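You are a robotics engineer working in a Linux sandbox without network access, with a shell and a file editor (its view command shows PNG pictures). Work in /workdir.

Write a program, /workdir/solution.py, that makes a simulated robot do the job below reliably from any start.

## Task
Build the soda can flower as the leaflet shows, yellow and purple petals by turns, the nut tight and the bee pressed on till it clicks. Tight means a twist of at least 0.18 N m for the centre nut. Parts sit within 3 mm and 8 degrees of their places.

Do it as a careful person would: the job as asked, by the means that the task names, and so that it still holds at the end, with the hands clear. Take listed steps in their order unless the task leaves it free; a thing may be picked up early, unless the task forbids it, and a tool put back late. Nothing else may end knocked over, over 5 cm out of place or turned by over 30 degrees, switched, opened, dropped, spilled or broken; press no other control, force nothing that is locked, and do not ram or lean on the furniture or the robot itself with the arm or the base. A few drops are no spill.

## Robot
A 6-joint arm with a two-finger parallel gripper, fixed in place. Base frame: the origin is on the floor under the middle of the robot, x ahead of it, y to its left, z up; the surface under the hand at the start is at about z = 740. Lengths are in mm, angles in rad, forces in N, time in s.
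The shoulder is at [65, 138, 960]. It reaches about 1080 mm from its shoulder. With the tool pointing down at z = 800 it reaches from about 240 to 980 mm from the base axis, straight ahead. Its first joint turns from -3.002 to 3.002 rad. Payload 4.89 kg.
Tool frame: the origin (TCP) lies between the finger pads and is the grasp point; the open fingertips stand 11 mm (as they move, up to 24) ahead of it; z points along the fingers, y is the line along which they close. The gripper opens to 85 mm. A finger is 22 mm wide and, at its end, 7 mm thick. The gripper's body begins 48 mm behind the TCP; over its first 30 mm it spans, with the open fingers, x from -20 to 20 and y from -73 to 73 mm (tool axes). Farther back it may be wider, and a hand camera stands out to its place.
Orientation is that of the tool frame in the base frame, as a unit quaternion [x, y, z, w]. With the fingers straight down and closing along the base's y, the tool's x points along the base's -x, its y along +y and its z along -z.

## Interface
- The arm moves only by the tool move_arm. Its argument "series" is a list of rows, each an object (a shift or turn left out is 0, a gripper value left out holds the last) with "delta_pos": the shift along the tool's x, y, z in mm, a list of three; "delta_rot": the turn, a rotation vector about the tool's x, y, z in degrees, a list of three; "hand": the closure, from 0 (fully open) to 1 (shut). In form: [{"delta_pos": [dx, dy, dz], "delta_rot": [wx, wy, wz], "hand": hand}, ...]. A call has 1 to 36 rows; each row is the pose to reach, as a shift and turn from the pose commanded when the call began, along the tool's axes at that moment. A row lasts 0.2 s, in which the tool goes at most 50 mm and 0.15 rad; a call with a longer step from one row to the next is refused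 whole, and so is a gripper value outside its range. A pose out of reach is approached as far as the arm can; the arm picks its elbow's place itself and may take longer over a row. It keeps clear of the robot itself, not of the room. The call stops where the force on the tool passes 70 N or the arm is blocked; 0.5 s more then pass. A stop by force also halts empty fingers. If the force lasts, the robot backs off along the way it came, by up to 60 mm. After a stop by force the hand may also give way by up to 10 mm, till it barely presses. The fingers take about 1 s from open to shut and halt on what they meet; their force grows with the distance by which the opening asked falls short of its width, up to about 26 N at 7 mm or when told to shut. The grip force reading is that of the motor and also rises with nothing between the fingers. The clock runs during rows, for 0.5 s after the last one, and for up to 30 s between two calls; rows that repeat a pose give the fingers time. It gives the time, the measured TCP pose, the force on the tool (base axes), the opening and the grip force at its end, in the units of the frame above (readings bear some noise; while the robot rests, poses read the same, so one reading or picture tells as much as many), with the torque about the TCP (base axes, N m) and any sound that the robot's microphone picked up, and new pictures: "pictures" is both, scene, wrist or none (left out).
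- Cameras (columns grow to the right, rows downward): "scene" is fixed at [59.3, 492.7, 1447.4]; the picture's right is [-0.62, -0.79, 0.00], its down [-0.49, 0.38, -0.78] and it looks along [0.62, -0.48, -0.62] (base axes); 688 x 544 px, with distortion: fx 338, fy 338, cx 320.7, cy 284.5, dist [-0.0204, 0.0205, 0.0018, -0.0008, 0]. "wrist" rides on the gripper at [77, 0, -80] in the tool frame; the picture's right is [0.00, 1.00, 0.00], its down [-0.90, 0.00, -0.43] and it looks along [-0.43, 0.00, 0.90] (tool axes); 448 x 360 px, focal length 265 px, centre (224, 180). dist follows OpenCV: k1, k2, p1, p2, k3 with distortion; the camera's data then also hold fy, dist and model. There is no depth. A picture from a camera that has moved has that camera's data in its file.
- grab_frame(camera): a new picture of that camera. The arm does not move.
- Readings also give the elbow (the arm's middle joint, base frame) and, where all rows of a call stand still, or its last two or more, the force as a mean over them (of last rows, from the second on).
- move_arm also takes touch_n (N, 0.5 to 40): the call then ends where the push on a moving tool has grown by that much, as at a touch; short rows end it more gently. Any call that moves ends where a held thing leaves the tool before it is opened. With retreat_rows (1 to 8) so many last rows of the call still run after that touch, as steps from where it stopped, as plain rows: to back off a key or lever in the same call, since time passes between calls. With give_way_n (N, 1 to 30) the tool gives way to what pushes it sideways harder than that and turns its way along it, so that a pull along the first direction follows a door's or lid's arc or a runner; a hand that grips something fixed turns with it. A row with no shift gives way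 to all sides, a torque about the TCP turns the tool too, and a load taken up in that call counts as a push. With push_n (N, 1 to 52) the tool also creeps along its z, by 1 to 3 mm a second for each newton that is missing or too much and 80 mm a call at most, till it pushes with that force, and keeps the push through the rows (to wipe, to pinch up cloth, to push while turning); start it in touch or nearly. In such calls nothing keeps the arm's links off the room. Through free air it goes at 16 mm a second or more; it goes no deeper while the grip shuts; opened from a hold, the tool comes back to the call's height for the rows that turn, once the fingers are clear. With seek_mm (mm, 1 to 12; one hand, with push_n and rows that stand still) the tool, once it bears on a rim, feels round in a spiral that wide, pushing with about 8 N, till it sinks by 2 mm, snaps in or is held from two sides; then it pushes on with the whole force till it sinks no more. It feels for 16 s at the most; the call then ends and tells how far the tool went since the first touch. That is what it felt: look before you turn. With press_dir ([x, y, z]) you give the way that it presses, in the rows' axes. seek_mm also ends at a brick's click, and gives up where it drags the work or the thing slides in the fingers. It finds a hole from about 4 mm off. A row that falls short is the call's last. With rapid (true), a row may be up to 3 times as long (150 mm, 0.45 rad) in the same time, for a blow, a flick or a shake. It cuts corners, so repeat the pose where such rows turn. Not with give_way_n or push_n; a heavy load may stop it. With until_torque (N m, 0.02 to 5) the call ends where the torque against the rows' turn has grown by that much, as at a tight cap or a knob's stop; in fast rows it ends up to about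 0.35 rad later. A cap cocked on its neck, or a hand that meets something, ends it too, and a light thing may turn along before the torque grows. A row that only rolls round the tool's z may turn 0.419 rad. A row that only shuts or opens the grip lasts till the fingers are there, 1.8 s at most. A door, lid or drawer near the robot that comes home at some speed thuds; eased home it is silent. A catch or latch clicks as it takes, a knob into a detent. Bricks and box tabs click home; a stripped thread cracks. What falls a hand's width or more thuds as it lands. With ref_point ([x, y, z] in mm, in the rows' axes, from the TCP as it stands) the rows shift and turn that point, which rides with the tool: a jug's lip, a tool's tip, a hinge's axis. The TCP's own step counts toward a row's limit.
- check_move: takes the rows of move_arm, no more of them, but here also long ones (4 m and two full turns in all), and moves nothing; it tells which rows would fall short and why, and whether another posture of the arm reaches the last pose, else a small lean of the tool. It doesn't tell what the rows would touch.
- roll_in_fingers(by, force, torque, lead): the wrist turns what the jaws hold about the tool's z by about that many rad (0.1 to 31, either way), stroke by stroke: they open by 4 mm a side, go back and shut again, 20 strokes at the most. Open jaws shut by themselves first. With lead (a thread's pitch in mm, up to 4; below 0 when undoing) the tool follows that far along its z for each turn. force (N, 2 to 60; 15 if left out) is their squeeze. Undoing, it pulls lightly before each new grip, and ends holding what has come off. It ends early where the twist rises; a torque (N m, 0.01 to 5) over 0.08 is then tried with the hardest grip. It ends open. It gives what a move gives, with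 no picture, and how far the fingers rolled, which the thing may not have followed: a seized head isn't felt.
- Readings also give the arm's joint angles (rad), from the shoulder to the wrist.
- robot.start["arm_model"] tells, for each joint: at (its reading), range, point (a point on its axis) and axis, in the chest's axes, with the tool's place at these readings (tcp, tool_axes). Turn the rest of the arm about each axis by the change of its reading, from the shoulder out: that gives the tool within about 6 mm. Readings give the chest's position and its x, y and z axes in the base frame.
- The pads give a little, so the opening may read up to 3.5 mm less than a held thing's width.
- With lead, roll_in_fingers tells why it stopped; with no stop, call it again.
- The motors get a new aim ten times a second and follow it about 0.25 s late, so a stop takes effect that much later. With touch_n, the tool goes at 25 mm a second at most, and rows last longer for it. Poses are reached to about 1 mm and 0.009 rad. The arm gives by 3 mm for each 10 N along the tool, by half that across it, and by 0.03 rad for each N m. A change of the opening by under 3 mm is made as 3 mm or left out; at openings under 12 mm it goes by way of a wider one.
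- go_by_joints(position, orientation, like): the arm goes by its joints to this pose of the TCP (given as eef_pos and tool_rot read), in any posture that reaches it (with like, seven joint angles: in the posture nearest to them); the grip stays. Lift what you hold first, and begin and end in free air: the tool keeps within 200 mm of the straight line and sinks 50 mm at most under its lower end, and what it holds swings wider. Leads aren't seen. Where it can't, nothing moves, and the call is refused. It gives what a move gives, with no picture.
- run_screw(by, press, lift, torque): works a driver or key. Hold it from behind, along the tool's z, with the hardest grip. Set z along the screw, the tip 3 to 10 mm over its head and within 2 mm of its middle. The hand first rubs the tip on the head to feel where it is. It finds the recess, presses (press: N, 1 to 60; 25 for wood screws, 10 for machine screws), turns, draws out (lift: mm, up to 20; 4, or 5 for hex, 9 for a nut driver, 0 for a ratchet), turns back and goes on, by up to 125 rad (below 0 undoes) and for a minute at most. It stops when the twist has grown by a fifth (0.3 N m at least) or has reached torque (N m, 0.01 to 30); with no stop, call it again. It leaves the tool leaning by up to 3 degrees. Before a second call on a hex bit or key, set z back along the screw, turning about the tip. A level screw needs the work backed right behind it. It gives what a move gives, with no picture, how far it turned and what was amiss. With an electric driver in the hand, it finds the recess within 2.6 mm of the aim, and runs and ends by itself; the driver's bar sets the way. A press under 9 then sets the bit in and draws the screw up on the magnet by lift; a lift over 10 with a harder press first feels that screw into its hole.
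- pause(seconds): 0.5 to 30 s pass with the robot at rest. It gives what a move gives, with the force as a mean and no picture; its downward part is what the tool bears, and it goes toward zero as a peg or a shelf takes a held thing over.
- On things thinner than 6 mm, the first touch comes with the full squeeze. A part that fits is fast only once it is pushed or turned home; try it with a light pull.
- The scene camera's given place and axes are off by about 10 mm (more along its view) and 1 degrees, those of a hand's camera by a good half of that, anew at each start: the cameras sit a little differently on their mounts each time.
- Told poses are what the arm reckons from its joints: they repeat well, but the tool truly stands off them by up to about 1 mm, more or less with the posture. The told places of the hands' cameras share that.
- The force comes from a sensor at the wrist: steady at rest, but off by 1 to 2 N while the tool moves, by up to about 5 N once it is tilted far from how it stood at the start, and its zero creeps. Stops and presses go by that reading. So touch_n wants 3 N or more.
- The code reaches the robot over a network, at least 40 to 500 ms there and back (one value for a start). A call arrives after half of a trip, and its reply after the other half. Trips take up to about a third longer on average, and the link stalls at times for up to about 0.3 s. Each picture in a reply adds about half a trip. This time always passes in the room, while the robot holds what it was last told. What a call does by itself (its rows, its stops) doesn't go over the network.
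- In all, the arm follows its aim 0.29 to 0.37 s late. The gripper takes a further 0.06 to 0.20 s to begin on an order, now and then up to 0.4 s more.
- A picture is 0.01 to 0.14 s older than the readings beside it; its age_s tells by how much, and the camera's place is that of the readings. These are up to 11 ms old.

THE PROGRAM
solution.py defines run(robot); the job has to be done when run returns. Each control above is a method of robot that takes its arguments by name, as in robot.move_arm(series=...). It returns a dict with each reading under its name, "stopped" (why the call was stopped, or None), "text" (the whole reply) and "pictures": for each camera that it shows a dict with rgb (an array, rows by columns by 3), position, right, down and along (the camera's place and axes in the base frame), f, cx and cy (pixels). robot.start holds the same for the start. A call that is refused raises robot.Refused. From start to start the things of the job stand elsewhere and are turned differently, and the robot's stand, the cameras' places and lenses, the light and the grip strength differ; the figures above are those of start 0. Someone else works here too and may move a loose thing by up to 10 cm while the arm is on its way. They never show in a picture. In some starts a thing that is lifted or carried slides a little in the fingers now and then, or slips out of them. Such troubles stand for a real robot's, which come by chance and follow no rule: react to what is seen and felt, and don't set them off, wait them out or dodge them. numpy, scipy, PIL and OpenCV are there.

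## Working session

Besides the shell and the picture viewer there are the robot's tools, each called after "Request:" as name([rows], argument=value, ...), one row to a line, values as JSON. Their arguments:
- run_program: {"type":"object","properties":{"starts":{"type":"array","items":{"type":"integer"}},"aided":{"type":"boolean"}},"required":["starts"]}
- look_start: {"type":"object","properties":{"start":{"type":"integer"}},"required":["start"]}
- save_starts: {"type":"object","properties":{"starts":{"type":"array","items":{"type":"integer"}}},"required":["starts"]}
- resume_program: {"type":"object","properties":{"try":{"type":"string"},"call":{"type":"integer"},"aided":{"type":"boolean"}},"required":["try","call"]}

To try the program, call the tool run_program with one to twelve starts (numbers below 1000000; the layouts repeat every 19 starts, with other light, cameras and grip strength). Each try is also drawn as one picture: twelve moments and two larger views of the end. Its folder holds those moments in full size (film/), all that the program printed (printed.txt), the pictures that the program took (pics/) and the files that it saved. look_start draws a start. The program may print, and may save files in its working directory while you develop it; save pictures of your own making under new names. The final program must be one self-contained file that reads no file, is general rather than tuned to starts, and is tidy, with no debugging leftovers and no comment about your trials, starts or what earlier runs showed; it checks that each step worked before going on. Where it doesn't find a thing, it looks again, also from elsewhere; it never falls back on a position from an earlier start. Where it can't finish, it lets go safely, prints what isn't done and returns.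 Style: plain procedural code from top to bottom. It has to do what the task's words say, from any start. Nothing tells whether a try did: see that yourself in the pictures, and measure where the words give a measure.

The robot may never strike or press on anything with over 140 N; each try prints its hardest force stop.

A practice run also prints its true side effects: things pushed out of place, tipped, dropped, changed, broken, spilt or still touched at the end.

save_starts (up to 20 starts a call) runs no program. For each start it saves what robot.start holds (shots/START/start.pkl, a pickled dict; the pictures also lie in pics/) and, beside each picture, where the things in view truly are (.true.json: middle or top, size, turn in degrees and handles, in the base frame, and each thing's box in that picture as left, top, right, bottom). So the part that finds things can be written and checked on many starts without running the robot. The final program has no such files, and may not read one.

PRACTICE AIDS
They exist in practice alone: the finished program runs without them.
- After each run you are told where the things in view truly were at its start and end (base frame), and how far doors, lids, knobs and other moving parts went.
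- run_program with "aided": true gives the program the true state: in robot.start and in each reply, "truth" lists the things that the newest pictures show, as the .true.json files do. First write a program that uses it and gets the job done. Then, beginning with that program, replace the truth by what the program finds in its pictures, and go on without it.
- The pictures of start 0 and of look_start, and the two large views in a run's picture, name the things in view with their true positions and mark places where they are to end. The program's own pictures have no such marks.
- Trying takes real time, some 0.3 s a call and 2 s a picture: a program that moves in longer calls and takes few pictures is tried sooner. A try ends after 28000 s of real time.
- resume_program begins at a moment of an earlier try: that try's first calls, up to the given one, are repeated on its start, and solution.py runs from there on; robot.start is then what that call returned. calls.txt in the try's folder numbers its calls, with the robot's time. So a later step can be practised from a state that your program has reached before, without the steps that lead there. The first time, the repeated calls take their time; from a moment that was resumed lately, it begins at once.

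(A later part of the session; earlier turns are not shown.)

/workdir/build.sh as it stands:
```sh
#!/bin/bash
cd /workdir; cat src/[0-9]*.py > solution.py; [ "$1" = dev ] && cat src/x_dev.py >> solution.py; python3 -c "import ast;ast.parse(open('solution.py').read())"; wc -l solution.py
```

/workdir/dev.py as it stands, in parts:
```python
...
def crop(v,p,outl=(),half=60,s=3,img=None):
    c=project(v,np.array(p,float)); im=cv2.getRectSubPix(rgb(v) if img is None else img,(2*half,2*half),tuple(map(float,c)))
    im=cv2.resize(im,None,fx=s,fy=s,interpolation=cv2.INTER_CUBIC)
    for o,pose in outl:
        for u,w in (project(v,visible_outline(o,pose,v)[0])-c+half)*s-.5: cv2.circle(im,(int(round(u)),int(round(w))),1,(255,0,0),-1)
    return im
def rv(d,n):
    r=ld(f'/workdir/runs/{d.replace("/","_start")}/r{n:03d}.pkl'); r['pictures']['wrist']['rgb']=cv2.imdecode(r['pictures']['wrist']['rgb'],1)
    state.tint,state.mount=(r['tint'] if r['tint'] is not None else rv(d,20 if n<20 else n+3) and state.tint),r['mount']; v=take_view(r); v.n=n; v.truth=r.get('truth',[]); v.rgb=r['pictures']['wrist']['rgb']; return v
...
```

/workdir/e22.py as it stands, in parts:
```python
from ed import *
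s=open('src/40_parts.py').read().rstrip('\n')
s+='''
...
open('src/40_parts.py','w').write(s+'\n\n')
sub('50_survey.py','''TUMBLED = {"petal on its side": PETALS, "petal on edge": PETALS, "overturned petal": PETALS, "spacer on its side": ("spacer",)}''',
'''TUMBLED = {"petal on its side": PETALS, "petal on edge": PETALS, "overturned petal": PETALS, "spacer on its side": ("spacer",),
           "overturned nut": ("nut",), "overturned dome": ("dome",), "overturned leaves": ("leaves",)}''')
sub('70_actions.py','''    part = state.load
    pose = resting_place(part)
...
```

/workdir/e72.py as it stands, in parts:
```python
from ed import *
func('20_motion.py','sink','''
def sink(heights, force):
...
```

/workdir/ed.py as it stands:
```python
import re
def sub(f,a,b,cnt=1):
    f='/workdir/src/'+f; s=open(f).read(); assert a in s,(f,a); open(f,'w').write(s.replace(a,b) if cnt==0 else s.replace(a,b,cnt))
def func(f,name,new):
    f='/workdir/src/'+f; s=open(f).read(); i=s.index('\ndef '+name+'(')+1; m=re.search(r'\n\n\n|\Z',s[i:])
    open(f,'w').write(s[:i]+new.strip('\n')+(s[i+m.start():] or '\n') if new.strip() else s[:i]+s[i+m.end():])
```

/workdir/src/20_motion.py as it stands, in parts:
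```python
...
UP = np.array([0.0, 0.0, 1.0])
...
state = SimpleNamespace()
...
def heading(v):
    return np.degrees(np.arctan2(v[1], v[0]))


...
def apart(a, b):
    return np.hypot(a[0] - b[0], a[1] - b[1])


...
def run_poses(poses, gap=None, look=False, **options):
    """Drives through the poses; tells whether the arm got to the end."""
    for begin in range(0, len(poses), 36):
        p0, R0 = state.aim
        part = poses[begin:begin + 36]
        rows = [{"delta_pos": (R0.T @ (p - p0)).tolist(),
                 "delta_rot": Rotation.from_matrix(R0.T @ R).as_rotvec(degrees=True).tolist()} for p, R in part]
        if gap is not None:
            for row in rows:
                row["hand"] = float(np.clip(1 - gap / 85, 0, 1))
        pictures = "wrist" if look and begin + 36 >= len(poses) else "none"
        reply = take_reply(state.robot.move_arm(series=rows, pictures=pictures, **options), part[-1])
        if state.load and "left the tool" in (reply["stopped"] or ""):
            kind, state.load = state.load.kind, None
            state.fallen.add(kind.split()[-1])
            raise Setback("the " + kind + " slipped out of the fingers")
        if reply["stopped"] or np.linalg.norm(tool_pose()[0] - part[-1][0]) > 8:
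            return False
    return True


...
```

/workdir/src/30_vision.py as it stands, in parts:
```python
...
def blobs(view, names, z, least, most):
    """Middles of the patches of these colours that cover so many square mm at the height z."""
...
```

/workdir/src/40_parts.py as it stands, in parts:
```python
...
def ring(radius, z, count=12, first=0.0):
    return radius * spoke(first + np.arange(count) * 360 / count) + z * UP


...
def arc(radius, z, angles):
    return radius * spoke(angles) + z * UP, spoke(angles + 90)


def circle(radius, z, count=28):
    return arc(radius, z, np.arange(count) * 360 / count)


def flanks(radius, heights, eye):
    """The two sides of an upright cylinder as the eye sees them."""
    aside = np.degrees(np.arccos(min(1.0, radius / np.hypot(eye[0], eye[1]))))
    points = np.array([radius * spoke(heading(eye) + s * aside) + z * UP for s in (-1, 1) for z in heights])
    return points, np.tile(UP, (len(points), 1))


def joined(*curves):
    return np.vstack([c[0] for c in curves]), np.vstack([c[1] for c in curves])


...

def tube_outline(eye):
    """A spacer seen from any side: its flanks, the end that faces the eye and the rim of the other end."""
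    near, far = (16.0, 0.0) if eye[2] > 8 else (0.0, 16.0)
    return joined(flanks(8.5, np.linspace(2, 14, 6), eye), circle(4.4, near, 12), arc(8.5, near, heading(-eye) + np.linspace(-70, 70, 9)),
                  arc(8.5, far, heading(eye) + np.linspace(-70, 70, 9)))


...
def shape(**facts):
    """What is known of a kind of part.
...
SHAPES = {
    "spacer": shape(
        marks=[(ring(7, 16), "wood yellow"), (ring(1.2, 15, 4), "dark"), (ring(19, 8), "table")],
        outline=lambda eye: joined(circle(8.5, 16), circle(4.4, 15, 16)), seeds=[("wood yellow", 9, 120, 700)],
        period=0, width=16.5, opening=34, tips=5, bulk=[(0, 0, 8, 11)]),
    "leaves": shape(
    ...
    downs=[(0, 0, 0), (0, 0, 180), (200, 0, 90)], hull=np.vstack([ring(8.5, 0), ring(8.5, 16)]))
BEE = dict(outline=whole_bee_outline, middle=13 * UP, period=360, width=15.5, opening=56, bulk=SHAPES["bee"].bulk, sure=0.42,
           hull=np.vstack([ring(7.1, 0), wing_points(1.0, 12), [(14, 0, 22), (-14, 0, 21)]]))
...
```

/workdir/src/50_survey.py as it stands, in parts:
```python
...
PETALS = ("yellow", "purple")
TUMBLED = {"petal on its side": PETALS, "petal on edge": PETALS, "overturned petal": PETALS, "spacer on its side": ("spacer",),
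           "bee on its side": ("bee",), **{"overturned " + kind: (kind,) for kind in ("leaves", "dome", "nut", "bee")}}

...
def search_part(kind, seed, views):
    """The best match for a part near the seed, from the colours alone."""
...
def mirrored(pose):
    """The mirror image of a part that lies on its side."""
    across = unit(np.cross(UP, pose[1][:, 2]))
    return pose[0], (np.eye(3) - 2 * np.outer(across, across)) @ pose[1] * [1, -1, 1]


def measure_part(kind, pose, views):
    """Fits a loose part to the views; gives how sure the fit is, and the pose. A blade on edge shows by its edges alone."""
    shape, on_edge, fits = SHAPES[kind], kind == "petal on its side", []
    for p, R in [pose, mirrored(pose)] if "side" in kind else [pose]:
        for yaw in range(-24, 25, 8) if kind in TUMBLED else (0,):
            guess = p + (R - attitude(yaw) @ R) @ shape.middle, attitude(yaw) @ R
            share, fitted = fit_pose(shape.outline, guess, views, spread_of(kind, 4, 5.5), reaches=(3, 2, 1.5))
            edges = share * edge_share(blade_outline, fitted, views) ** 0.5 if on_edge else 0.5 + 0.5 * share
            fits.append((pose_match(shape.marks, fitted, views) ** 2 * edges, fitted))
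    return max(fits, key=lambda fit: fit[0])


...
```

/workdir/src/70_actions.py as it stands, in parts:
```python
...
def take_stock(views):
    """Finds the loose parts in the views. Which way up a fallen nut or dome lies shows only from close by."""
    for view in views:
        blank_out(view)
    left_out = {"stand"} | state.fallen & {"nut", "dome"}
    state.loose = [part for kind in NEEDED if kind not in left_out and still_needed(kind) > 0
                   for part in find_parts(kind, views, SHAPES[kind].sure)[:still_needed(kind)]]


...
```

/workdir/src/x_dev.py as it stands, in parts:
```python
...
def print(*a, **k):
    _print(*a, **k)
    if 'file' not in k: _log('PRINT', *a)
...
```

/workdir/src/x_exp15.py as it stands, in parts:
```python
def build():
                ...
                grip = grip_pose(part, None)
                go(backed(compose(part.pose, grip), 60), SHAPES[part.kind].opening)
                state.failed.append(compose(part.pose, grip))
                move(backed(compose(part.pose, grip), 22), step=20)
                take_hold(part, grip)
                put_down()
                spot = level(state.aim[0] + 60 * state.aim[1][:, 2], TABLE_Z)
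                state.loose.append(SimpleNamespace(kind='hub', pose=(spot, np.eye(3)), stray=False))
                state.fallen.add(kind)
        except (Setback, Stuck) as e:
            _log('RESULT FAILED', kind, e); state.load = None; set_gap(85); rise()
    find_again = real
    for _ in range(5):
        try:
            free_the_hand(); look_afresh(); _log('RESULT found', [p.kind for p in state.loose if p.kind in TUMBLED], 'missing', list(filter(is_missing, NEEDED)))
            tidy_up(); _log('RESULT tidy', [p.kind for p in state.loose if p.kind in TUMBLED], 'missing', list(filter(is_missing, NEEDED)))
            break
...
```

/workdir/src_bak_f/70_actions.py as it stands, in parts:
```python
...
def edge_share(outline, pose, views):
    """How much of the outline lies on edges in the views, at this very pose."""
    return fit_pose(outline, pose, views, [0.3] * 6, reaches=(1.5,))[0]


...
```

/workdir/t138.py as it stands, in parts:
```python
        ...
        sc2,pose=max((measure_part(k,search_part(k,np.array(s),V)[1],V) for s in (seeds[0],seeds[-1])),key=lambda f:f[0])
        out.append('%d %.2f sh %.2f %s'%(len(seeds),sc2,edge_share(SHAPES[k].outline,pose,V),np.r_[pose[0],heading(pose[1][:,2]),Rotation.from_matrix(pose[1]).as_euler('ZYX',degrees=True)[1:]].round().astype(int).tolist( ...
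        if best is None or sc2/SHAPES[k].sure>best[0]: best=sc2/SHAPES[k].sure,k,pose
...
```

Request:
run_program(starts=[0,8,13])

```text
start 0: the program ran to its end; ended at 556 s after 199 calls; force stops 0; side effects: none; picture: runs/074_start0/film.png
truly, at the start (base frame, mm): stem stand middle [643.0, -8.0, 837.0], turned 180.0 degrees; bamboo spacer middle [499.0, -87.0, 748.0], turned 174.0 degrees; collar with leaves middle [671.0, -193.0, 747.0], turned 175.0 degrees; bamboo spacer middle [621.0, -293.0, 748.0], turned -22.0 degrees; collar with leaves middle [786.0, -262.0, 747.0], turned -2.0 degrees; bamboo spacer middle [648.0, -128.0, 748.0], turned -71.0 degrees; five-pointed calyx middle [726.0, -428.0, 748.0], turned -70.0 degrees; slotted hub middle [498.0, -240.0, 753.0], turned -83.0 degrees; can bottom dome middle [488.0, -353.0, 748.0], turned 68.0 degrees; yellow petal middle [484.0, 287.0, 761.0], turned 16.0 degrees; yellow petal middle [495.0, 246.0, 761.0], turned 16.0 degrees; yellow petal middle [506.0, 206.0, 761.0], turned 16.0 degrees; yellow petal middle [518.0, 165.0, 761.0], turned 16.0 degrees; yellow petal middle [529.0, 125.0, 761.0], turned 16.0 degrees; purple petal middle [862.0, 261.0, 743.0], turned -27.0 degrees; purple petal middle [679.0, 247.0, 761.0], turned 0.0 degrees
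truly, at the end (base frame, mm): stem stand middle [643.0, -8.0, 837.0], turned 180.0 degrees; bamboo spacer middle [499.0, -87.0, 748.0], turned 174.0 degrees; collar with leaves middle [385.0, -617.0, 747.0], turned -139.0 degrees; bamboo spacer middle [621.0, -293.0, 748.0], turned -22.0 degrees; collar with leaves middle [786.0, -262.0, 747.0], turned -2.0 degrees; bamboo spacer middle [648.0, -128.0, 748.0], turned -71.0 degrees; five-pointed calyx middle [726.0, -428.0, 748.0], turned -70.0 degrees; slotted hub middle [498.0, -240.0, 753.0], turned -83.0 degrees; can bottom dome middle [558.0, -482.0, 748.0], turned 28.0 degrees; yellow petal middle [484.0, 287.0, 761.0], turned 16.0 degrees; yellow petal middle [495.0, 246.0, 761.0], turned 16.0 degrees; yellow petal middle [506.0, 206.0, 761.0], turned 16.0 degrees; yellow petal middle [518.0, 165.0, 761.0], turned 16.0 degrees; yellow petal middle [529.0, 125.0, 761.0], turned 16.0 degrees; purple petal middle [862.0, 261.0, 743.0], turned -27.0 degrees; purple petal middle [679.0, 247.0, 761.0], turned 0.0 degrees
Stopped because experiment
Not done: spacer, leaves, spacer, leaves, spacer, calyx, hub, yellow, yellow, yellow, yellow, yellow, purple, purple, purple, purple, purple, dome, nut, bee
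calls 199 time 555.5

start 8: the program ran to its end; ended at 626 s after 219 calls; force stops 0; side effects: none; picture: runs/074_start8/film.png
truly, at the start (base frame, mm): stem stand middle [657.0, -150.0, 837.0], turned 91.0 degrees; bamboo spacer middle [450.0, -165.0, 748.0], turned 148.0 degrees; collar with leaves middle [792.0, -527.0, 747.0], turned -162.0 degrees; bamboo spacer middle [500.0, -326.0, 748.0], turned -83.0 degrees; collar with leaves middle [839.0, -411.0, 747.0], turned 0.0 degrees; bamboo spacer middle [377.0, -300.0, 748.0], turned 44.0 degrees; five-pointed calyx middle [563.0, -500.0, 748.0], turned -82.0 degrees; slotted hub middle [597.0, -332.0, 753.0], turned -100.0 degrees; can bottom dome middle [408.0, -79.0, 748.0], turned 156.0 degrees; yellow petal middle [376.0, 196.0, 743.0], turned 142.0 degrees; yellow petal middle [554.0, 197.0, 761.0], turned 0.0 degrees; yellow petal middle [457.0, 203.0, 743.0], turned 91.0 degrees; yellow petal middle [554.0, 113.0, 761.0], turned 0.0 degrees; yellow petal middle [447.0, 35.0, 743.0], turned -62.0 degrees; purple petal middle [663.0, 230.0, 761.0], turned 0.0 degrees; purple petal middle [663.0, 188.0, 761.0], turned 0.0 degrees
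truly, at the end (base frame, mm): stem stand middle [657.0, -150.0, 837.0], turned 91.0 degrees; bamboo spacer middle [450.0, -165.0, 748.0], turned 148.0 degrees; collar with leaves middle [468.0, -450.0, 747.0], turned -79.0 degrees; bamboo spacer middle [500.0, -326.0, 748.0], turned -83.0 degrees; collar with leaves middle [839.0, -411.0, 747.0], turned 0.0 degrees; bamboo spacer middle [377.0, -300.0, 748.0], turned 44.0 degrees; five-pointed calyx middle [563.0, -500.0, 748.0], turned -82.0 degrees; slotted hub middle [597.0, -332.0, 753.0], turned -100.0 degrees; can bottom dome middle [376.0, -666.0, 748.0], turned 85.0 degrees; yellow petal middle [376.0, 196.0, 743.0], turned 142.0 degrees; yellow petal middle [554.0, 197.0, 761.0], turned 0.0 degrees; yellow petal middle [457.0, 203.0, 743.0], turned 91.0 degrees; yellow petal middle [554.0, 113.0, 761.0], turned 0.0 degrees; yellow petal middle [447.0, 35.0, 743.0], turned -62.0 degrees; purple petal middle [663.0, 230.0, 761.0], turned 0.0 degrees; purple petal middle [663.0, 188.0, 761.0], turned 0.0 degrees
Stopped because experiment
Not done: spacer, leaves, spacer, leaves, spacer, calyx, hub, yellow, yellow, yellow, yellow, yellow, purple, purple, purple, purple, purple, dome, nut, bee
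calls 219 time 625.9

start 13: the program ran to its end; ended at 862 s after 281 calls; force stops 0; side effects: none; picture: runs/074_start13/film.png
truly, at the start (base frame, mm): stem stand middle [593.0, -90.0, 837.0], turned -91.0 degrees; bamboo spacer middle [519.0, -244.0, 748.0], turned 126.0 degrees; collar with leaves middle [791.0, -408.0, 747.0], turned 34.0 degrees; bamboo spacer middle [735.0, -298.0, 748.0], turned -164.0 degrees; collar with leaves middle [725.0, -112.0, 747.0], turned 73.0 degrees; bamboo spacer middle [626.0, -188.0, 748.0], turned 58.0 degrees; five-pointed calyx middle [351.0, -252.0, 748.0], turned -98.0 degrees; slotted hub middle [609.0, -270.0, 753.0], turned -90.0 degrees; can bottom dome middle [570.0, -398.0, 748.0], turned -125.0 degrees; yellow petal middle [452.0, 268.0, 743.0], turned -115.0 degrees; yellow petal middle [564.0, 264.0, 761.0], turned 5.0 degrees; yellow petal middle [567.0, 222.0, 761.0], turned 5.0 degrees; yellow petal middle [571.0, 181.0, 761.0], turned 5.0 degrees; yellow petal middle [360.0, 7.0, 743.0], turned -14.0 degrees; purple petal middle [829.0, 294.0, 743.0], turned -4.0 degrees; purple petal middle [714.0, 195.0, 761.0], turned -13.0 degrees
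truly, at the end (base frame, mm): stem stand middle [593.0, -90.0, 837.0], turned -91.0 degrees; bamboo spacer middle [519.0, -244.0, 748.0], turned 126.0 degrees; collar with leaves middle [791.0, -408.0, 747.0], turned 34.0 degrees; bamboo spacer middle [735.0, -298.0, 748.0], turned -164.0 degrees; collar with leaves middle [397.0, -372.0, 747.0], turned 163.0 degrees; bamboo spacer middle [626.0, -188.0, 748.0], turned 58.0 degrees; five-pointed calyx middle [351.0, -252.0, 748.0], turned -98.0 degrees; slotted hub middle [609.0, -270.0, 753.0], turned -90.0 degrees; can bottom dome middle [393.0, -465.0, 755.0], turned -49.0 degrees; yellow petal middle [452.0, 268.0, 743.0], turned -115.0 degrees; yellow petal middle [564.0, 264.0, 761.0], turned 5.0 degrees; yellow petal middle [567.0, 222.0, 761.0], turned 5.0 degrees; yellow petal middle [571.0, 181.0, 761.0], turned 5.0 degrees; yellow petal middle [360.0, 7.0, 743.0], turned -14.0 degrees; purple petal middle [829.0, 294.0, 743.0], turned -4.0 degrees; purple petal middle [714.0, 195.0, 761.0], turned -13.0 degrees
Stopped because experiment
Not done: spacer, leaves, spacer, leaves, spacer, calyx, hub, yellow, yellow, yellow, yellow, yellow, purple, purple, purple, purple, purple, dome, nut, bee
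calls 281 time 861.4
```

```bash
cd /workdir; for s in 0 8 13; do echo == $s; grep -h "RESULT\|Trace\|Error\|^SHIFT\|look_at" runs/074_start$s/log.txt | cut -c1-150; done
```

```text
== 0
RESULT FAILED dome the overturned dome cannot be gripped where it lies
  look_at (350.6 232.6 749.8) bee on its side(340.0 240.2 746.0)(33.0 48.5 62.1)0.62
  look_at (387.5 -612.1 753.4) overturned leaves(387.4 -612.5 753.4)(41.7 0.0 180.0)0.88
  look_at (515.3 -633.6 754.0) False
  look_at (515.3 -633.3 739.9) False
  look_at (417.9 -446.2 753.9) overturned nut(418.0 -446.3 753.9)(-16.0 0.0 180.0)0.96
RESULT found ['bee on its side', 'overturned leaves', 'overturned nut'] missing []
SHIFT bee on its side (340.0 240.2 746.0)(33.0 48.5 62.1) #146
  look_at (348.6 273.8 750.0) bee(356.3 296.1 740.0)(-51.5 0.0 0.0)0.70
SHIFT overturned leaves (387.4 -612.5 753.4)(41.7 0.0 180.0) #162
  look_at (390.0 -608.0 750.0) leaves(384.5 -617.8 740.0)(41.4 0.0 0.0)0.91
SHIFT overturned nut (418.0 -446.3 753.9)(-16.0 0.0 180.0) #179
  look_at (390.0 -440.0 750.0) nut(398.4 -439.6 739.9)(0.0 0.0 0.0)0.95
RESULT tidy [] missing []
== 8
  look_at (368.9 -618.6 756.0) overturned dome(368.9 -619.9 755.9)(0.0 0.0 180.0)0.92
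  look_at (493.1 -426.2 751.1) bee on its side(493.3 -414.2 747.3)(-24.2 46.6 61.0)0.57
  look_at (480.6 -488.8 753.4) overturned leaves(485.6 -490.5 753.5)(84.5 0.0 -180.0)0.58
  look_at (385.6 -451.5 753.9) overturned nut(385.9 -451.9 753.9)(-8.0 0.0 180.0)0.93
RESULT found ['overturned dome', 'bee on its side', 'overturned leaves', 'overturned nut'] missing []
SHIFT bee on its side (493.3 -414.2 747.3)(-24.2 46.6 61.0) #151
  look_at (348.3 -523.5 750.0) bee(324.1 -511.5 739.9)(41.6 0.0 0.0)0.70
SHIFT overturned leaves (485.6 -490.5 753.5)(84.5 0.0 -180.0) #168
  look_at (474.0 -440.0 750.0) leaves(468.4 -449.8 739.9)(100.7 0.0 0.0)0.95
SHIFT overturned nut (385.9 -451.9 753.9)(-8.0 0.0 180.0) #183
  look_at (348.0 -398.0 750.0) nut(350.7 -389.4 740.0)(0.0 0.0 0.0)0.95
SHIFT overturned dome (368.9 -619.9 755.9)(0.0 0.0 180.0) #198
  look_at (390.0 -650.0 750.0) dome(375.6 -665.7 740.0)(0.0 0.0 0.0)0.89
RESULT tidy [] missing []
== 13
  look_at (380.3 -615.0 756.0) overturned dome(379.3 -615.7 756.1)(-16.0 0.0 180.0)0.96
  look_at (426.8 127.8 751.3) bee on its side(420.0 138.7 746.9)(8.7 48.8 62.8)0.61
  look_at (445.7 -435.2 753.9) overturned nut(445.3 -435.2 753.9)(-8.0 0.0 180.0)0.95
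  look_at (361.4 -365.0 753.5) overturned leaves(366.3 -365.8 753.5)(86.8 0.0 180.0)0.59
RESULT found ['overturned dome', 'bee on its side', 'overturned nut', 'overturned leaves'] missing []
SHIFT bee on its side (420.0 138.7 746.9)(8.7 48.8 62.8) #128
  look_at (348.6 273.8 750.0) bee(356.1 292.0 739.9)(-40.7 0.0 0.0)0.73
SHIFT overturned leaves (366.3 -365.8 753.5)(86.8 0.0 180.0) #144
  look_at (390.0 -356.0 750.0) leaves(396.7 -370.9 740.0)(162.6 0.0 0.0)0.99
SHIFT overturned nut (445.3 -435.2 753.9)(-8.0 0.0 180.0) #160
  look_at (390.0 -482.0 750.0) False
RESULT setback a part is not where it was left
  look_at (380.2 -614.8 756.0) overturned dome(379.5 -615.7 756.0)(-8.0 0.0 180.0)0.92
  look_at (515.6 -632.3 754.0) False
  look_at (515.7 -631.4 739.9) False
RESULT found ['overturned dome'] missing ['nut']
SHIFT overturned dome (379.5 -615.7 756.0)(-8.0 0.0 180.0) #228
  look_at (390.0 -566.0 750.0) overturned dome(427.8 -521.9 756.0)(-24.0 0.0 180.0)0.57
SHIFT overturned dome (427.8 -521.9 756.0)(-24.0 0.0 180.0) #244
  look_at (390.0 -524.0 750.0) dome(394.2 -464.8 740.0)(0.0 0.0 0.0)0.57
SHIFT purple (572.2 77.3 752.5)(-88.3 23.5 -0.4) #261
  look_at (451.8 155.2 750.0) purple(414.1 140.8 752.4)(20.2 22.6 0.5)0.94
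RESULT tidy [] missing ['nut']
```

```bash
cd /workdir && grep -v "^   fit" runs/074_start13/log.txt | sed -n '/^SHIFT overturned nut/,/RESULT setback/p' | cut -c1-170; cat > t139.py <<'E'
from dev import *
ns=[int(l.split()[0][1:]) for l in open('runs/074_start13/log.txt') if l.startswith('    #') and 'PIC' in l]
ns=[n for n in ns if 171<=n<=178]
ims=[cv2.resize(crop(rv('074/13',n),(395,-478,750),half=80,s=3),(330,330)) for n in ns]
cv2.imwrite('v/a.png',np.hstack(ims)[:,:,::-1]); print(ns)
E
python3 t139.py
```

```text
SHIFT overturned nut (445.3 -435.2 753.9)(-8.0 0.0 180.0) #160
 pick overturned nut (445.3 -435.2 753.9)(-8.0 0.0 180.0)
    #161 450s move  (446.5 -439.0 827.1) (100 -6 -0) F (-0.5 0.1 0.1) g 84.8 PIC 
    #162 459s move  (423.8 -500.9 783.5) (-109 68 -1) F (-2.8 -0.8 -0.7) g 44.5 PIC 
  measure overturned nut 0.98 (445.6 -435.5 753.8)(-24.0 0.0 180.0)
  measure overturned nut 0.98 (445.6 -435.5 753.8)(-24.0 0.0 180.0)
  recheck 0.98 
    #163 461s move  (407.1 -492.6 783.9) (-124 68 0) F (-2.7 0.2 -1.2) g 44.5  
    #164 463s move  (426.8 -462.8 768.9) (-124 68 0) F (-3.5 -1.1 -1.0) g 44.5 PIC 
  measure overturned nut 0.94 (445.5 -435.5 753.7)(-40.0 0.0 180.0)
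  measure overturned nut 0.94 (445.5 -435.4 753.7)(-40.0 0.0 180.0)
  recheck 0.94 
    #165 465s move T (435.3 -444.1 761.9) (-140 68 -0) F (-2.6 -0.6 -0.9) g 44.5  
    #166 466s move  (435.3 -444.0 762.0) (-140 68 -0) F (-3.0 -0.5 -0.6) g 27.3  
    #167 468s move  (435.8 -443.6 777.0) (-140 68 -0) F (-3.0 -0.6 -2.1) g 27.3  
    #168 470s move  (435.8 -443.2 807.4) (-140 68 -0) F (-3.2 -0.9 -1.5) g 27.3  
 put_down
  resting (390.0 -482.0 772.8)(0.0 -62.0 0.0)
    #169 477s move  (403.5 -482.2 820.7) (179 -50 1) F (1.4 -0.5 -1.1) g 27.3  
    #170 479s move  (403.4 -482.0 794.6) (180 -50 0) F (0.7 -1.6 -0.8) g 27.3  
    #171 480s move T (403.3 -482.4 780.3) (179 -50 0) F (0.8 -0.9 -0.5) g 27.3  
 let_go
    #172 482s move  (403.3 -482.4 780.4) (180 -50 0) F (0.8 -0.9 -0.3) g 43.9  
    #173 484s move  (434.4 -482.0 806.9) (180 -50 0) F (1.4 -1.2 -1.7) g 43.9 PIC 
    #174 490s move  (388.9 -473.1 832.3) (-80 -6 -0) F (0.4 0.9 0.0) g 85.3 PIC 
    #175 493s move  (381.9 -479.0 831.9) (-20 -6 -0) F (-0.7 1.4 -0.6) g 85.3 PIC 
    #176 497s move  (389.0 -490.6 832.0) (80 -6 -0) F (-0.9 0.4 0.6) g 85.3 PIC 
    #177 505s move  (398.9 -481.8 831.8) (180 -6 -0) F (-0.4 0.4 -0.3) g 85.3 PIC 
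  look_at (390.0 -482.0 750.0) False
RESULT setback a part is not where it was left
[173, 174, 175, 176, 177]
```

View /workdir/v/a.png

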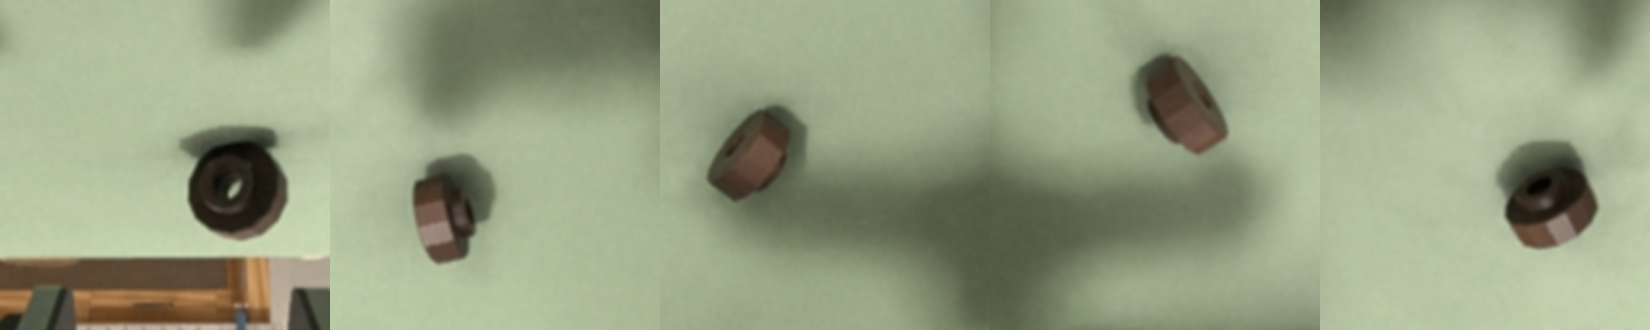

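```bash
cd /workdir && python3 - <<'E'
from ed import *
func('40_parts.py','tube_outline','''def tube_outline(eye, radius=8.5, low=0.0, high=16.0):
    """A tube seen from any side: its flanks, the end that faces the eye and the rim of the other end."""
    near, far = (high, low) if eye[2] > 8 else (low, high)
    return joined(flanks(radius, np.linspace(low + 2, high - 2, 6), eye), circle(4.4, high * (eye[2] > 8), 12),
                  arc(radius, near, heading(-eye) + np.linspace(-70, 70, 9)), arc(radius, far, heading(eye) + np.linspace(-70, 70, 9)))
''')
sub('40_parts.py','''BEE = dict(''','''SHAPES["nut on its side"] = shape(
    marks=[(np.vstack([ring(11, z, 8) for z in (5, 12)]), "brown black"), (ring(4.5, 0.5, 6), "brown black"),
           (np.array([(x, 0, z) for x in (-21, 21) for z in (0, 8, 17)] + [(0, 0, -14), (0, 0, 29)]), "table")],
    outline=lambda eye: joined(tube_outline(eye, 13.6, 3, 14), flanks(7, (0.5, 2), eye)), seeds=[("brown black", 13, 250, 1100)],
    middle=8 * UP, rests=[(0, 90, 13.4)], period=360, width=27.2, opening=44, turns=[(UP, 0.5)], leans=(30, 22, 38), tips=-10.5,
    bulk=[(0, 0, 8, 15)], downs=[(0, 0, 0), (200, 0, 90)], hull=np.vstack([ring(7, 0), ring(13.7, 3), ring(13.7, 14)]))

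BEE = dict(''')
sub('50_survey.py','''"spacer on its side": ("spacer",),
           "bee on its side": ("bee",), **{''','''
           **{kind + " on its side": (kind,) for kind in ("spacer", "nut", "bee")},
           **{''')
sub('20_motion.py','''state.fallen.add(kind.split()[-1])''','''state.fallen.add(kind)''')
sub('70_actions.py','''    left_out = {"stand"} | state.fallen & {"nut", "dome"}
''','''    left_out = ["stand"] + [kind for kind in ("nut", "dome") if any(kind in fallen for fallen in state.fallen)]
''')
E
sed -i 's/"overturned petal": PETALS, $/"overturned petal": PETALS,/' src/50_survey.py; sed -n 5,12p src/50_survey.py
cat > t140.py <<'E'
from dev import *
rows=[]
for run,c,ns in [('074/13',(385,-484,750),[174,175,176,177,174]),('074/13',(445,-435,750),[161,162,164]),('069/97',(516,-356,750),[35,36]),('069/98',(390,-272,750),[35,36]),('071/0',(415,-449,750),[44,45,46,47])]:
  c=np.array(c,float)
  for k0 in range(0,len(ns)-1):
    V=[rv(run,n) for n in ns[k0:k0+2]]; out=[]
    for k in ('nut','overturned nut','nut on its side'):
        seeds=[s for names,h,a,b in SHAPES[k].seeds for v in V for s in blobs(v,names,740+h,a,b) if apart(s,c)<40]
        if not seeds: out.append('-'); continue
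        sc2,pose=measure_part(k,search_part(k,np.mean(seeds,0),V)[1],V)
        out.append('%d %.2f sh %.2f %s'%(len(seeds),sc2,edge_share(SHAPES[k].outline,pose,V),np.r_[pose[0],heading(pose[1][:,2])].round().astype(int).tolist()))
    print(run,ns[k0:k0+2],' | '.join(out))
E
python3 t140.py
```

```text
NEEDED = {"stand": 1, "hub": 1, "spacer": 3, "leaves": 2, "calyx": 1, "dome": 1, "nut": 1, "bee": 1, "yellow": 5, "purple": 5}
PETALS = ("yellow", "purple")
TUMBLED = {"petal on its side": PETALS, "petal on edge": PETALS, "overturned petal": PETALS,
           **{kind + " on its side": (kind,) for kind in ("spacer", "nut", "bee")},
           **{"overturned " + kind: (kind,) for kind in ("leaves", "dome", "nut", "bee")}}


def cell_of(point):
074/13 [174, 175] 2 0.28 sh 0.22 [387, -490, 740, 0] | 2 0.28 sh 0.22 [388, -492, 754, -74] | 2 0.81 sh 0.76 [390, -494, 753, -152]
074/13 [175, 176] 1 0.28 sh 0.19 [386, -509, 740, 0] | 1 0.32 sh 0.19 [387, -508, 754, -90] | 2 0.44 sh 0.49 [377, -502, 753, 38]
074/13 [176, 177] 1 0.30 sh 0.29 [379, -498, 740, 0] | 1 0.30 sh 0.33 [380, -499, 754, -90] | 2 0.83 sh 0.74 [390, -494, 753, -154]
074/13 [177, 174] 2 0.41 sh 0.36 [387, -500, 740, 0] | 2 0.38 sh 0.37 [385, -491, 754, -90] | 2 0.80 sh 0.75 [390, -494, 753, -153]
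074/13 [161, 162] 2 0.65 sh 0.57 [445, -439, 740, 0] | 2 0.97 sh 0.94 [446, -436, 754, -114] | 2 0.70 sh 0.40 [451, -436, 753, -147]
074/13 [162, 164] 2 0.59 sh 0.58 [444, -438, 740, 0] | 2 0.91 sh 0.82 [445, -436, 754, -98] | 2 0.67 sh 0.38 [447, -433, 753, -118]
069/97 [35, 36] 2 0.97 sh 0.94 [516, -356, 740, 0] | 2 0.77 sh 0.55 [517, -356, 754, -114] | 2 0.69 sh 0.39 [505, -356, 753, 0]
069/98 [35, 36] 2 0.97 sh 0.94 [390, -272, 740, 0] | 2 0.80 sh 0.61 [391, -273, 754, -90] | 2 0.70 sh 0.41 [379, -269, 753, -13]
071/0 [44, 45] 1 0.55 sh 0.73 [417, -449, 740, 0] | 1 0.60 sh 0.86 [417, -449, 754, -114] | 1 0.43 sh 0.41 [418, -452, 753, 117]
071/0 [45, 46] 1 0.45 sh 0.67 [417, -449, 740, 0] | 1 0.66 sh 0.95 [417, -449, 754, -82] | 1 0.52 sh 0.57 [417, -450, 753, 100]
071/0 [46, 47] 2 0.68 sh 0.51 [416, -447, 740, 0] | 2 0.94 sh 0.90 [416, -449, 754, -98] | 2 0.69 sh 0.47 [406, -452, 753, 30]
```

```bash
cd /workdir && cp -r src src_bak_j && ./build.sh && python3 - <<'E'
import ast,re,collections
s=open('solution.py').read(); t=ast.parse(s)
names=collections.Counter(n.id for n in ast.walk(t) if isinstance(n,ast.Name) and isinstance(n.ctx,ast.Load))
for n in t.body:
    if isinstance(n,(ast.FunctionDef,ast.ClassDef)) and not names[n.name]: print('unused',n.name)
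    if isinstance(n,ast.Assign):
        for x in ast.walk(n):
            if isinstance(x,ast.Name) and isinstance(x.ctx,ast.Store) and not names[x.id]: print('unused',x.id)
for f in ast.walk(t):
    if isinstance(f,ast.FunctionDef):
        st={x.id for x in ast.walk(f) if isinstance(x,ast.Name) and isinstance(x.ctx,ast.Store)}|{a.arg for a in f.args.args}
        ld={x.id for x in ast.walk(f) if isinstance(x,ast.Name) and isinstance(x.ctx,ast.Load)}
        if st-ld-{'_','eye'}: print(f.name,st-ld)
L=s.split('\n'); print(collections.Counter(len(l)//10*10 for l in L if len(l)>120))
for i,l in enumerate(L):
    if len(l)>145: print(i+1,len(l),l[:90])
print([l for l in L if re.search(r'print\(|open\(|truth|pickle',l)])
E
sed -n '/^# Tumbled parts/,/^# -------/p' solution.py
```

```text
2105 solution.py
unused _
unused _
unused run
Counter({120: 53, 130: 16, 140: 11})
1123 147             penalty = angle_between(back, towards_eye) + 0.04 * swing(R, state.aim[1]) + 7
1203 148             grips += [((abs(x - 42) + abs(lean)) / 3, (tip - fingertip(0) * z, np.column_s
1292 146             if min(room(s * way) for s in range(10, length + 1, 10)) > min(0, room(0 * way
1604 147         return [view for side in sides for view in look_from(level(state.stand, height), U
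['def footprint(spheres, margin):', '        rack &= part.kind in PETALS or ~footprint(spheres_of(part.kind, part.pose), 8 if part.kind in TUMBLED else 14)', '    other = solid & ~footprint(scenery(), 14) & ~morph(rack, cv2.MORPH_DILATE, 18)', '    bare = state.table.bare & ~footprint(scenery(without), 0)', '            print("Setback:", setback)', '        print("The flower is built.")', '        print("Stopped because", trouble)', '        print("Not done:", ", ".join(kind for _, kind in steps_left()) or "the last check")', '        print("On letting go:", trouble)']
# Tumbled parts are gripped from a side that is to come up. turns: that side, and how far along it
# the fingers begin. leans: how the tool may lean to it. tips: height of the fingers' lowest corner.
SHAPES["petal on its side"] = shape(
    **PETAL, outline=whole_petal_outline,
    marks=[(KNOB_MARKS, "brown black"), (np.array([(x, 0, z) for x in (-2.5, 2.5) for z in (-9, -6, -3)]), "wood"),
           (np.array([(-13, 0, -10), (-13, 0, -4), (-13, 0, 13), (-13, 0, 19), (13, 0, 19), (0, 0, 26)]), "table"),
           (np.array([(x, 0, z) for x in (-9, 9) for z in (-10, -6)] + [(0, 0, -17)]), ANY_BUT["wood"])],
    seeds=[("wood", 8, 40, 330), ("brown", 8, 80, 400)], middle=2 * UP, rests=[(-13.6, roll, 6.3) for roll in (-90, 90)], play=0.3,
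    sure=0.35, opening=19, turns=[(UP, 9.5)], leans=(8, 5, 2), tips=-5.2,
    downs=[(abs(roll / 3) ** 3, 20 - abs(roll) / 2, roll) for roll in (-13, -9, -5, 5, 9, 13)] + [(200, -13.6, roll) for roll in (-90, 90)])
SHAPES["petal on edge"] = shape(
    **{**PETAL, "width": 2.0}, outline=whole_petal_outline, seeds=[], opening=15, downs=[(0, -13.6, roll) for roll in (-90, 90)])
SHAPES["overturned petal"] = shape(
    **{**PETAL, "width": 9.6}, outline=lambda eye: joined(blade_outline(eye), tab_outline(eye)),
    marks=[(blade((16, 24, 32, 40, 48, 56), (-0.6, 0, 0.6)), "white grey wood"), (ring(1.5, -9, 4), "wood white"),
           (ring(5.5, 9, 8), "brown black wood"), (blade((20, 30, 40, 50, 60, 72), (-1, 1), 4.5), "table")],
    seeds=[("white grey", 5, 700, 2200)], middle=np.array([38, 0, 12]), rests=[(0, 180, 4.5)], play=0.3,
    opening=17, turns=[(spoke(90), -5), (spoke(-90), -5)], leans=(20, 12, 28), tips=-2,
    downs=[(abs(roll) - 90, -13.6, roll) for roll in (-115, -105, -95, 95, 105, 115)])
SHAPES["spacer on its side"] = shape(
    marks=[(np.vstack([ring(5, z, 4, 45) for z in (2.5, 13.5)]), "wood yellow"), (ring(0.8, 0, 3), "dark wood"),
           (np.array([(x, 0, z) for x in (-15, 15) for z in (-5, 8, 21)] + [(0, 0, -9), (0, 0, 25)]), "table")],
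    outline=tube_outline, seeds=[("wood yellow", 9, 120, 700)], middle=8 * UP, rests=[(0, 90, 8.5)], period=180,
    sure=0.62, width=16.5, opening=30, turns=[(UP, 0.5), (-UP, -15.5)], leans=(30, 22, 38), tips=-6.7, bulk=[(0, 0, 8, 11)],
    downs=[(0, 0, 0), (0, 0, 180), (200, 0, 90)], hull=np.vstack([ring(8.5, 0), ring(8.5, 16)]))
SHAPES["nut on its side"] = shape(
    marks=[(np.vstack([ring(11, z, 8) for z in (5, 12)]), "brown black"), (ring(4.5, 0.5, 6), "brown black"),
           (np.array([(x, 0, z) for x in (-21, 21) for z in (0, 8, 17)] + [(0, 0, -14), (0, 0, 29)]), "table")],
    outline=lambda eye: joined(tube_outline(eye, 13.6, 3, 14), flanks(7, (0.5, 2), eye)), seeds=[("brown black", 13, 250, 1100)],
    middle=8 * UP, rests=[(0, 90, 13.4)], period=360, width=27.2, opening=44, turns=[(UP, 0.5)], leans=(30, 22, 38), tips=-10.5,
    bulk=[(0, 0, 8, 15)], downs=[(0, 0, 0), (200, 0, 90)], hull=np.vstack([ring(7, 0), ring(13.7, 3), ring(13.7, 14)]))

BEE = dict(outline=whole_bee_outline, middle=13 * UP, period=360, width=15.5, opening=56, bulk=SHAPES["bee"].bulk, sure=0.42,
           hull=np.vstack([ring(7.1, 0), wing_points(1.0, 12), [(14, 0, 22), (-14, 0, 21)]]))
BEE_CAP = np.vstack([ring(6, z, 8) for z in (1, 9)])
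BEE_BODY = np.vstack([ring(5, 0, 6) @ attitude(0, 90) + [x, 0, 20.3] for x in (-9, -3)])
BEE_SIDES = [(pitch, side * roll, 10.5) for pitch, roll in ((48.6, 66.6), (-58, 55.7)) for side in (-1, 1)]
SHAPES["bee on its side"] = shape(
    **BEE, marks=[(BEE_CAP, "green"), (BEE_CAP, "green white grey"), (BEE_BODY, "yellow wood"), (BEE_BODY, "yellow wood white grey"),
                  (ring(2.5, 20.5, 6) + [10.6, 0, 0], "dark yellow wood white grey")],
    seeds=[("green", 9, 90, 450), ("yellow", 13, 40, 260)], rests=BEE_SIDES, play=0.3, turns=[(UP, -5)], leans=(21,), tips=-4.5,
    downs=[(0, 0, 0)] + [(200, pitch, roll) for pitch, roll, _ in BEE_SIDES])
SHAPES["overturned bee"] = shape(
    **BEE, marks=[(BEE_CAP, "green"), (wing_points(0.6, 8), "white grey green"), (BEE_BODY[:6], "yellow wood green")],
    seeds=[("green", 22, 90, 450)], rests=[(0, 180, 14.4)], turns=[(spoke(side), -11) for side in (-140, 140)], leans=(45, 55), tips=-11,
    downs=[(0, pitch, roll) for pitch, roll, _ in BEE_SIDES[:2]] + [(200, 0, 180)])


def overturned(kind, height, radius, edge, leans, **looks):
    """A flat part that lies upside down is gripped with the hand laid low, swung over and let fall from its edge."""
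    facts = dict(rests=[(0, 180, height)], hull=ring(radius, 0), leans=leans, tips=2.5 - height,
                 turns=[(spoke(side), edge) for side in range(0, 360, SHAPES[kind].period or 20)],
                 downs=[(5 * size, pitch, 0) for size in range(47, 75, 3) for pitch in (-size, size)])
    return shape(**{**vars(SHAPES[kind]), **facts, **looks})


SHAPES["overturned nut"] = overturned(
    "nut", 14, 36, -13, [68], marks=[(ring(10, 3), "brown"), (ring(1.2, 0.5, 4), "dark"), (ring(23, 6, 16), "table")],
    outline=lambda eye: joined(circle(13.7, 3, 36), circle(4.2, 0, 16)))
SHAPES["overturned dome"] = overturned(
    "dome", 16, 38, -15, [68], marks=[(arms((9, 17), 10, 8), "white grey"), (ring(35, 4, 16), "table")],
    outline=lambda eye: joined(circle(26.2, 0), circle(4.4, 13)))
SHAPES["overturned leaves"] = overturned(
    "leaves", 13.5, 68, -13, [64, 55, 46], outline=lambda eye: collar_outline(LEAF_BLADE, 2, 0), seeds=[("green", 11, 120, 600)],
    marks=[(SHAPES["leaves"].marks[0][0], "white grey"), (ring(6.5, 0), "green dark"), SHAPES["leaves"].marks[2]])
# ---------------------------------------------------------------- finding the parts
```

```bash
cd /workdir && python3 - <<'E'
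from ed import *
sub('50_survey.py','''[pose, mirrored(pose)] if "side" in kind else [pose]''','''[pose, mirrored(pose)] if on_edge or kind == "bee on its side" else [pose]''')
E
./build.sh >/dev/null; awk 'length>138 {print FILENAME":"FNR": "$0}' src/[0-9]*.py
```

```text
src/40_parts.py:165:     return tuple(start + curve[:, :2] @ [across, np.cross(sight, across)] * radii for start, curve in zip((middle, 0), circle(1, 0, count)))
src/40_parts.py:261:         bulk=[(*point, 14) for z, rim in ((14, 44), (40, 52)) for point in arms((25, rim), z, 20)] + [(0, 0, z, 5) for z in range(60, 191, 10)]),
src/40_parts.py:263: PETAL = dict(period=360, width=12.7, bulk=[(0, 0, 9, 8), (0, 0, -6, 6)] + [(*point, 6) for point in blade(range(16, 68, 10), (-0.6, 0.6))],
src/40_parts.py:280:     downs=[(abs(roll / 3) ** 3, 20 - abs(roll) / 2, roll) for roll in (-13, -9, -5, 5, 9, 13)] + [(200, -13.6, roll) for roll in (-90, 90)])
src/50_survey.py:125:     turns = np.array([attitude(yaw, pitch, roll) for yaw in range(0, 360, 6) for pitch in range(-62, 50, 8) for roll in range(-170, 180, 20)])
src/60_plan.py:155:             penalty = angle_between(back, towards_eye) + 0.04 * swing(R, state.aim[1]) + 70 * (target[2] < 790 and in_shade(target, back, spheres))
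src/60_plan.py:222:             grips += [(3 * rank + 40 * (1 - s), (point - fingertip(shape.width) * z, np.column_stack([s * wide, np.cross(z, s * wide), z])))
src/60_plan.py:235:             grips += [((abs(x - 42) + abs(lean)) / 3, (tip - fingertip(0) * z, np.column_stack([np.cross(y, z), y, z]))) for y in (normal, -normal)]
src/60_plan.py:324:             if min(room(s * way) for s in range(10, length + 1, 10)) > min(0, room(0 * way)) - 3 and inland[cell_of(part.pose[0] + length * way)]:
src/70_actions.py:243:     guesses = [compose(seat, (z * UP, attitude(0, pitch))) for z, pitch in ((0, 2), (4, 10), (7, 18), (2, -6), (3, -14), (5, -22), (7, -30))]
src/70_actions.py:244:     share, pose = max((fit_pose(petal_outline, guess, views, [0.5, 0.5, 2, 1.5, 4, 2], seat[1]) for guess in guesses), key=lambda fit: fit[0])
src/70_actions.py:290:         return [view for side in sides for view in look_from(level(state.stand, height), UP - lean * spoke(heading(state.stand) + side), distance)]
```

```bash
cd /workdir && cat build.sh && wc -l src/*.py solution.py && awk 'length>138 {print FILENAME": "FNR": "length}' src/[1-8]*.py
```

```text
#!/bin/bash
cd /workdir; cat src/[0-9]*.py > solution.py; [ "$1" = dev ] && cat src/x_dev.py >> solution.py; python3 -c "import ast;ast.parse(open('solution.py').read())"; wc -l solution.py
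    15 src/10_head.py
   211 src/20_motion.py
   236 src/30_vision.py
   335 src/40_parts.py
   171 src/50_survey.py
   346 src/60_plan.py
   682 src/70_actions.py
   109 src/80_run.py
    22 src/exp_survey.py
    14 src/exp_util.py
    90 src/x_dev.py
    46 src/x_exp1.py
    29 src/x_exp10.py
    21 src/x_exp11.py
    22 src/x_exp12.py
    45 src/x_exp13.py
    39 src/x_exp14.py
    39 src/x_exp15.py
    23 src/x_exp2.py
    26 src/x_exp3.py
    13 src/x_exp4.py
    29 src/x_exp5.py
    14 src/x_exp6.py
    27 src/x_exp7.py
    37 src/x_exp8.py
    34 src/x_exp9.py
    26 src/x_res.py
    37 src/x_res2.py
    50 src/x_res3.py
    37 src/x_res4.py
    31 src/x_res5.py
    13 src/x_res6.py
  2105 solution.py
  4974 total
src/40_parts.py: 165: 140
src/40_parts.py: 261: 145
src/40_parts.py: 263: 139
src/40_parts.py: 280: 140
src/50_survey.py: 125: 142
src/60_plan.py: 155: 147
src/60_plan.py: 222: 140
src/60_plan.py: 235: 148
src/60_plan.py: 324: 146
src/70_actions.py: 243: 141
src/70_actions.py: 244: 142
src/70_actions.py: 290: 147
```

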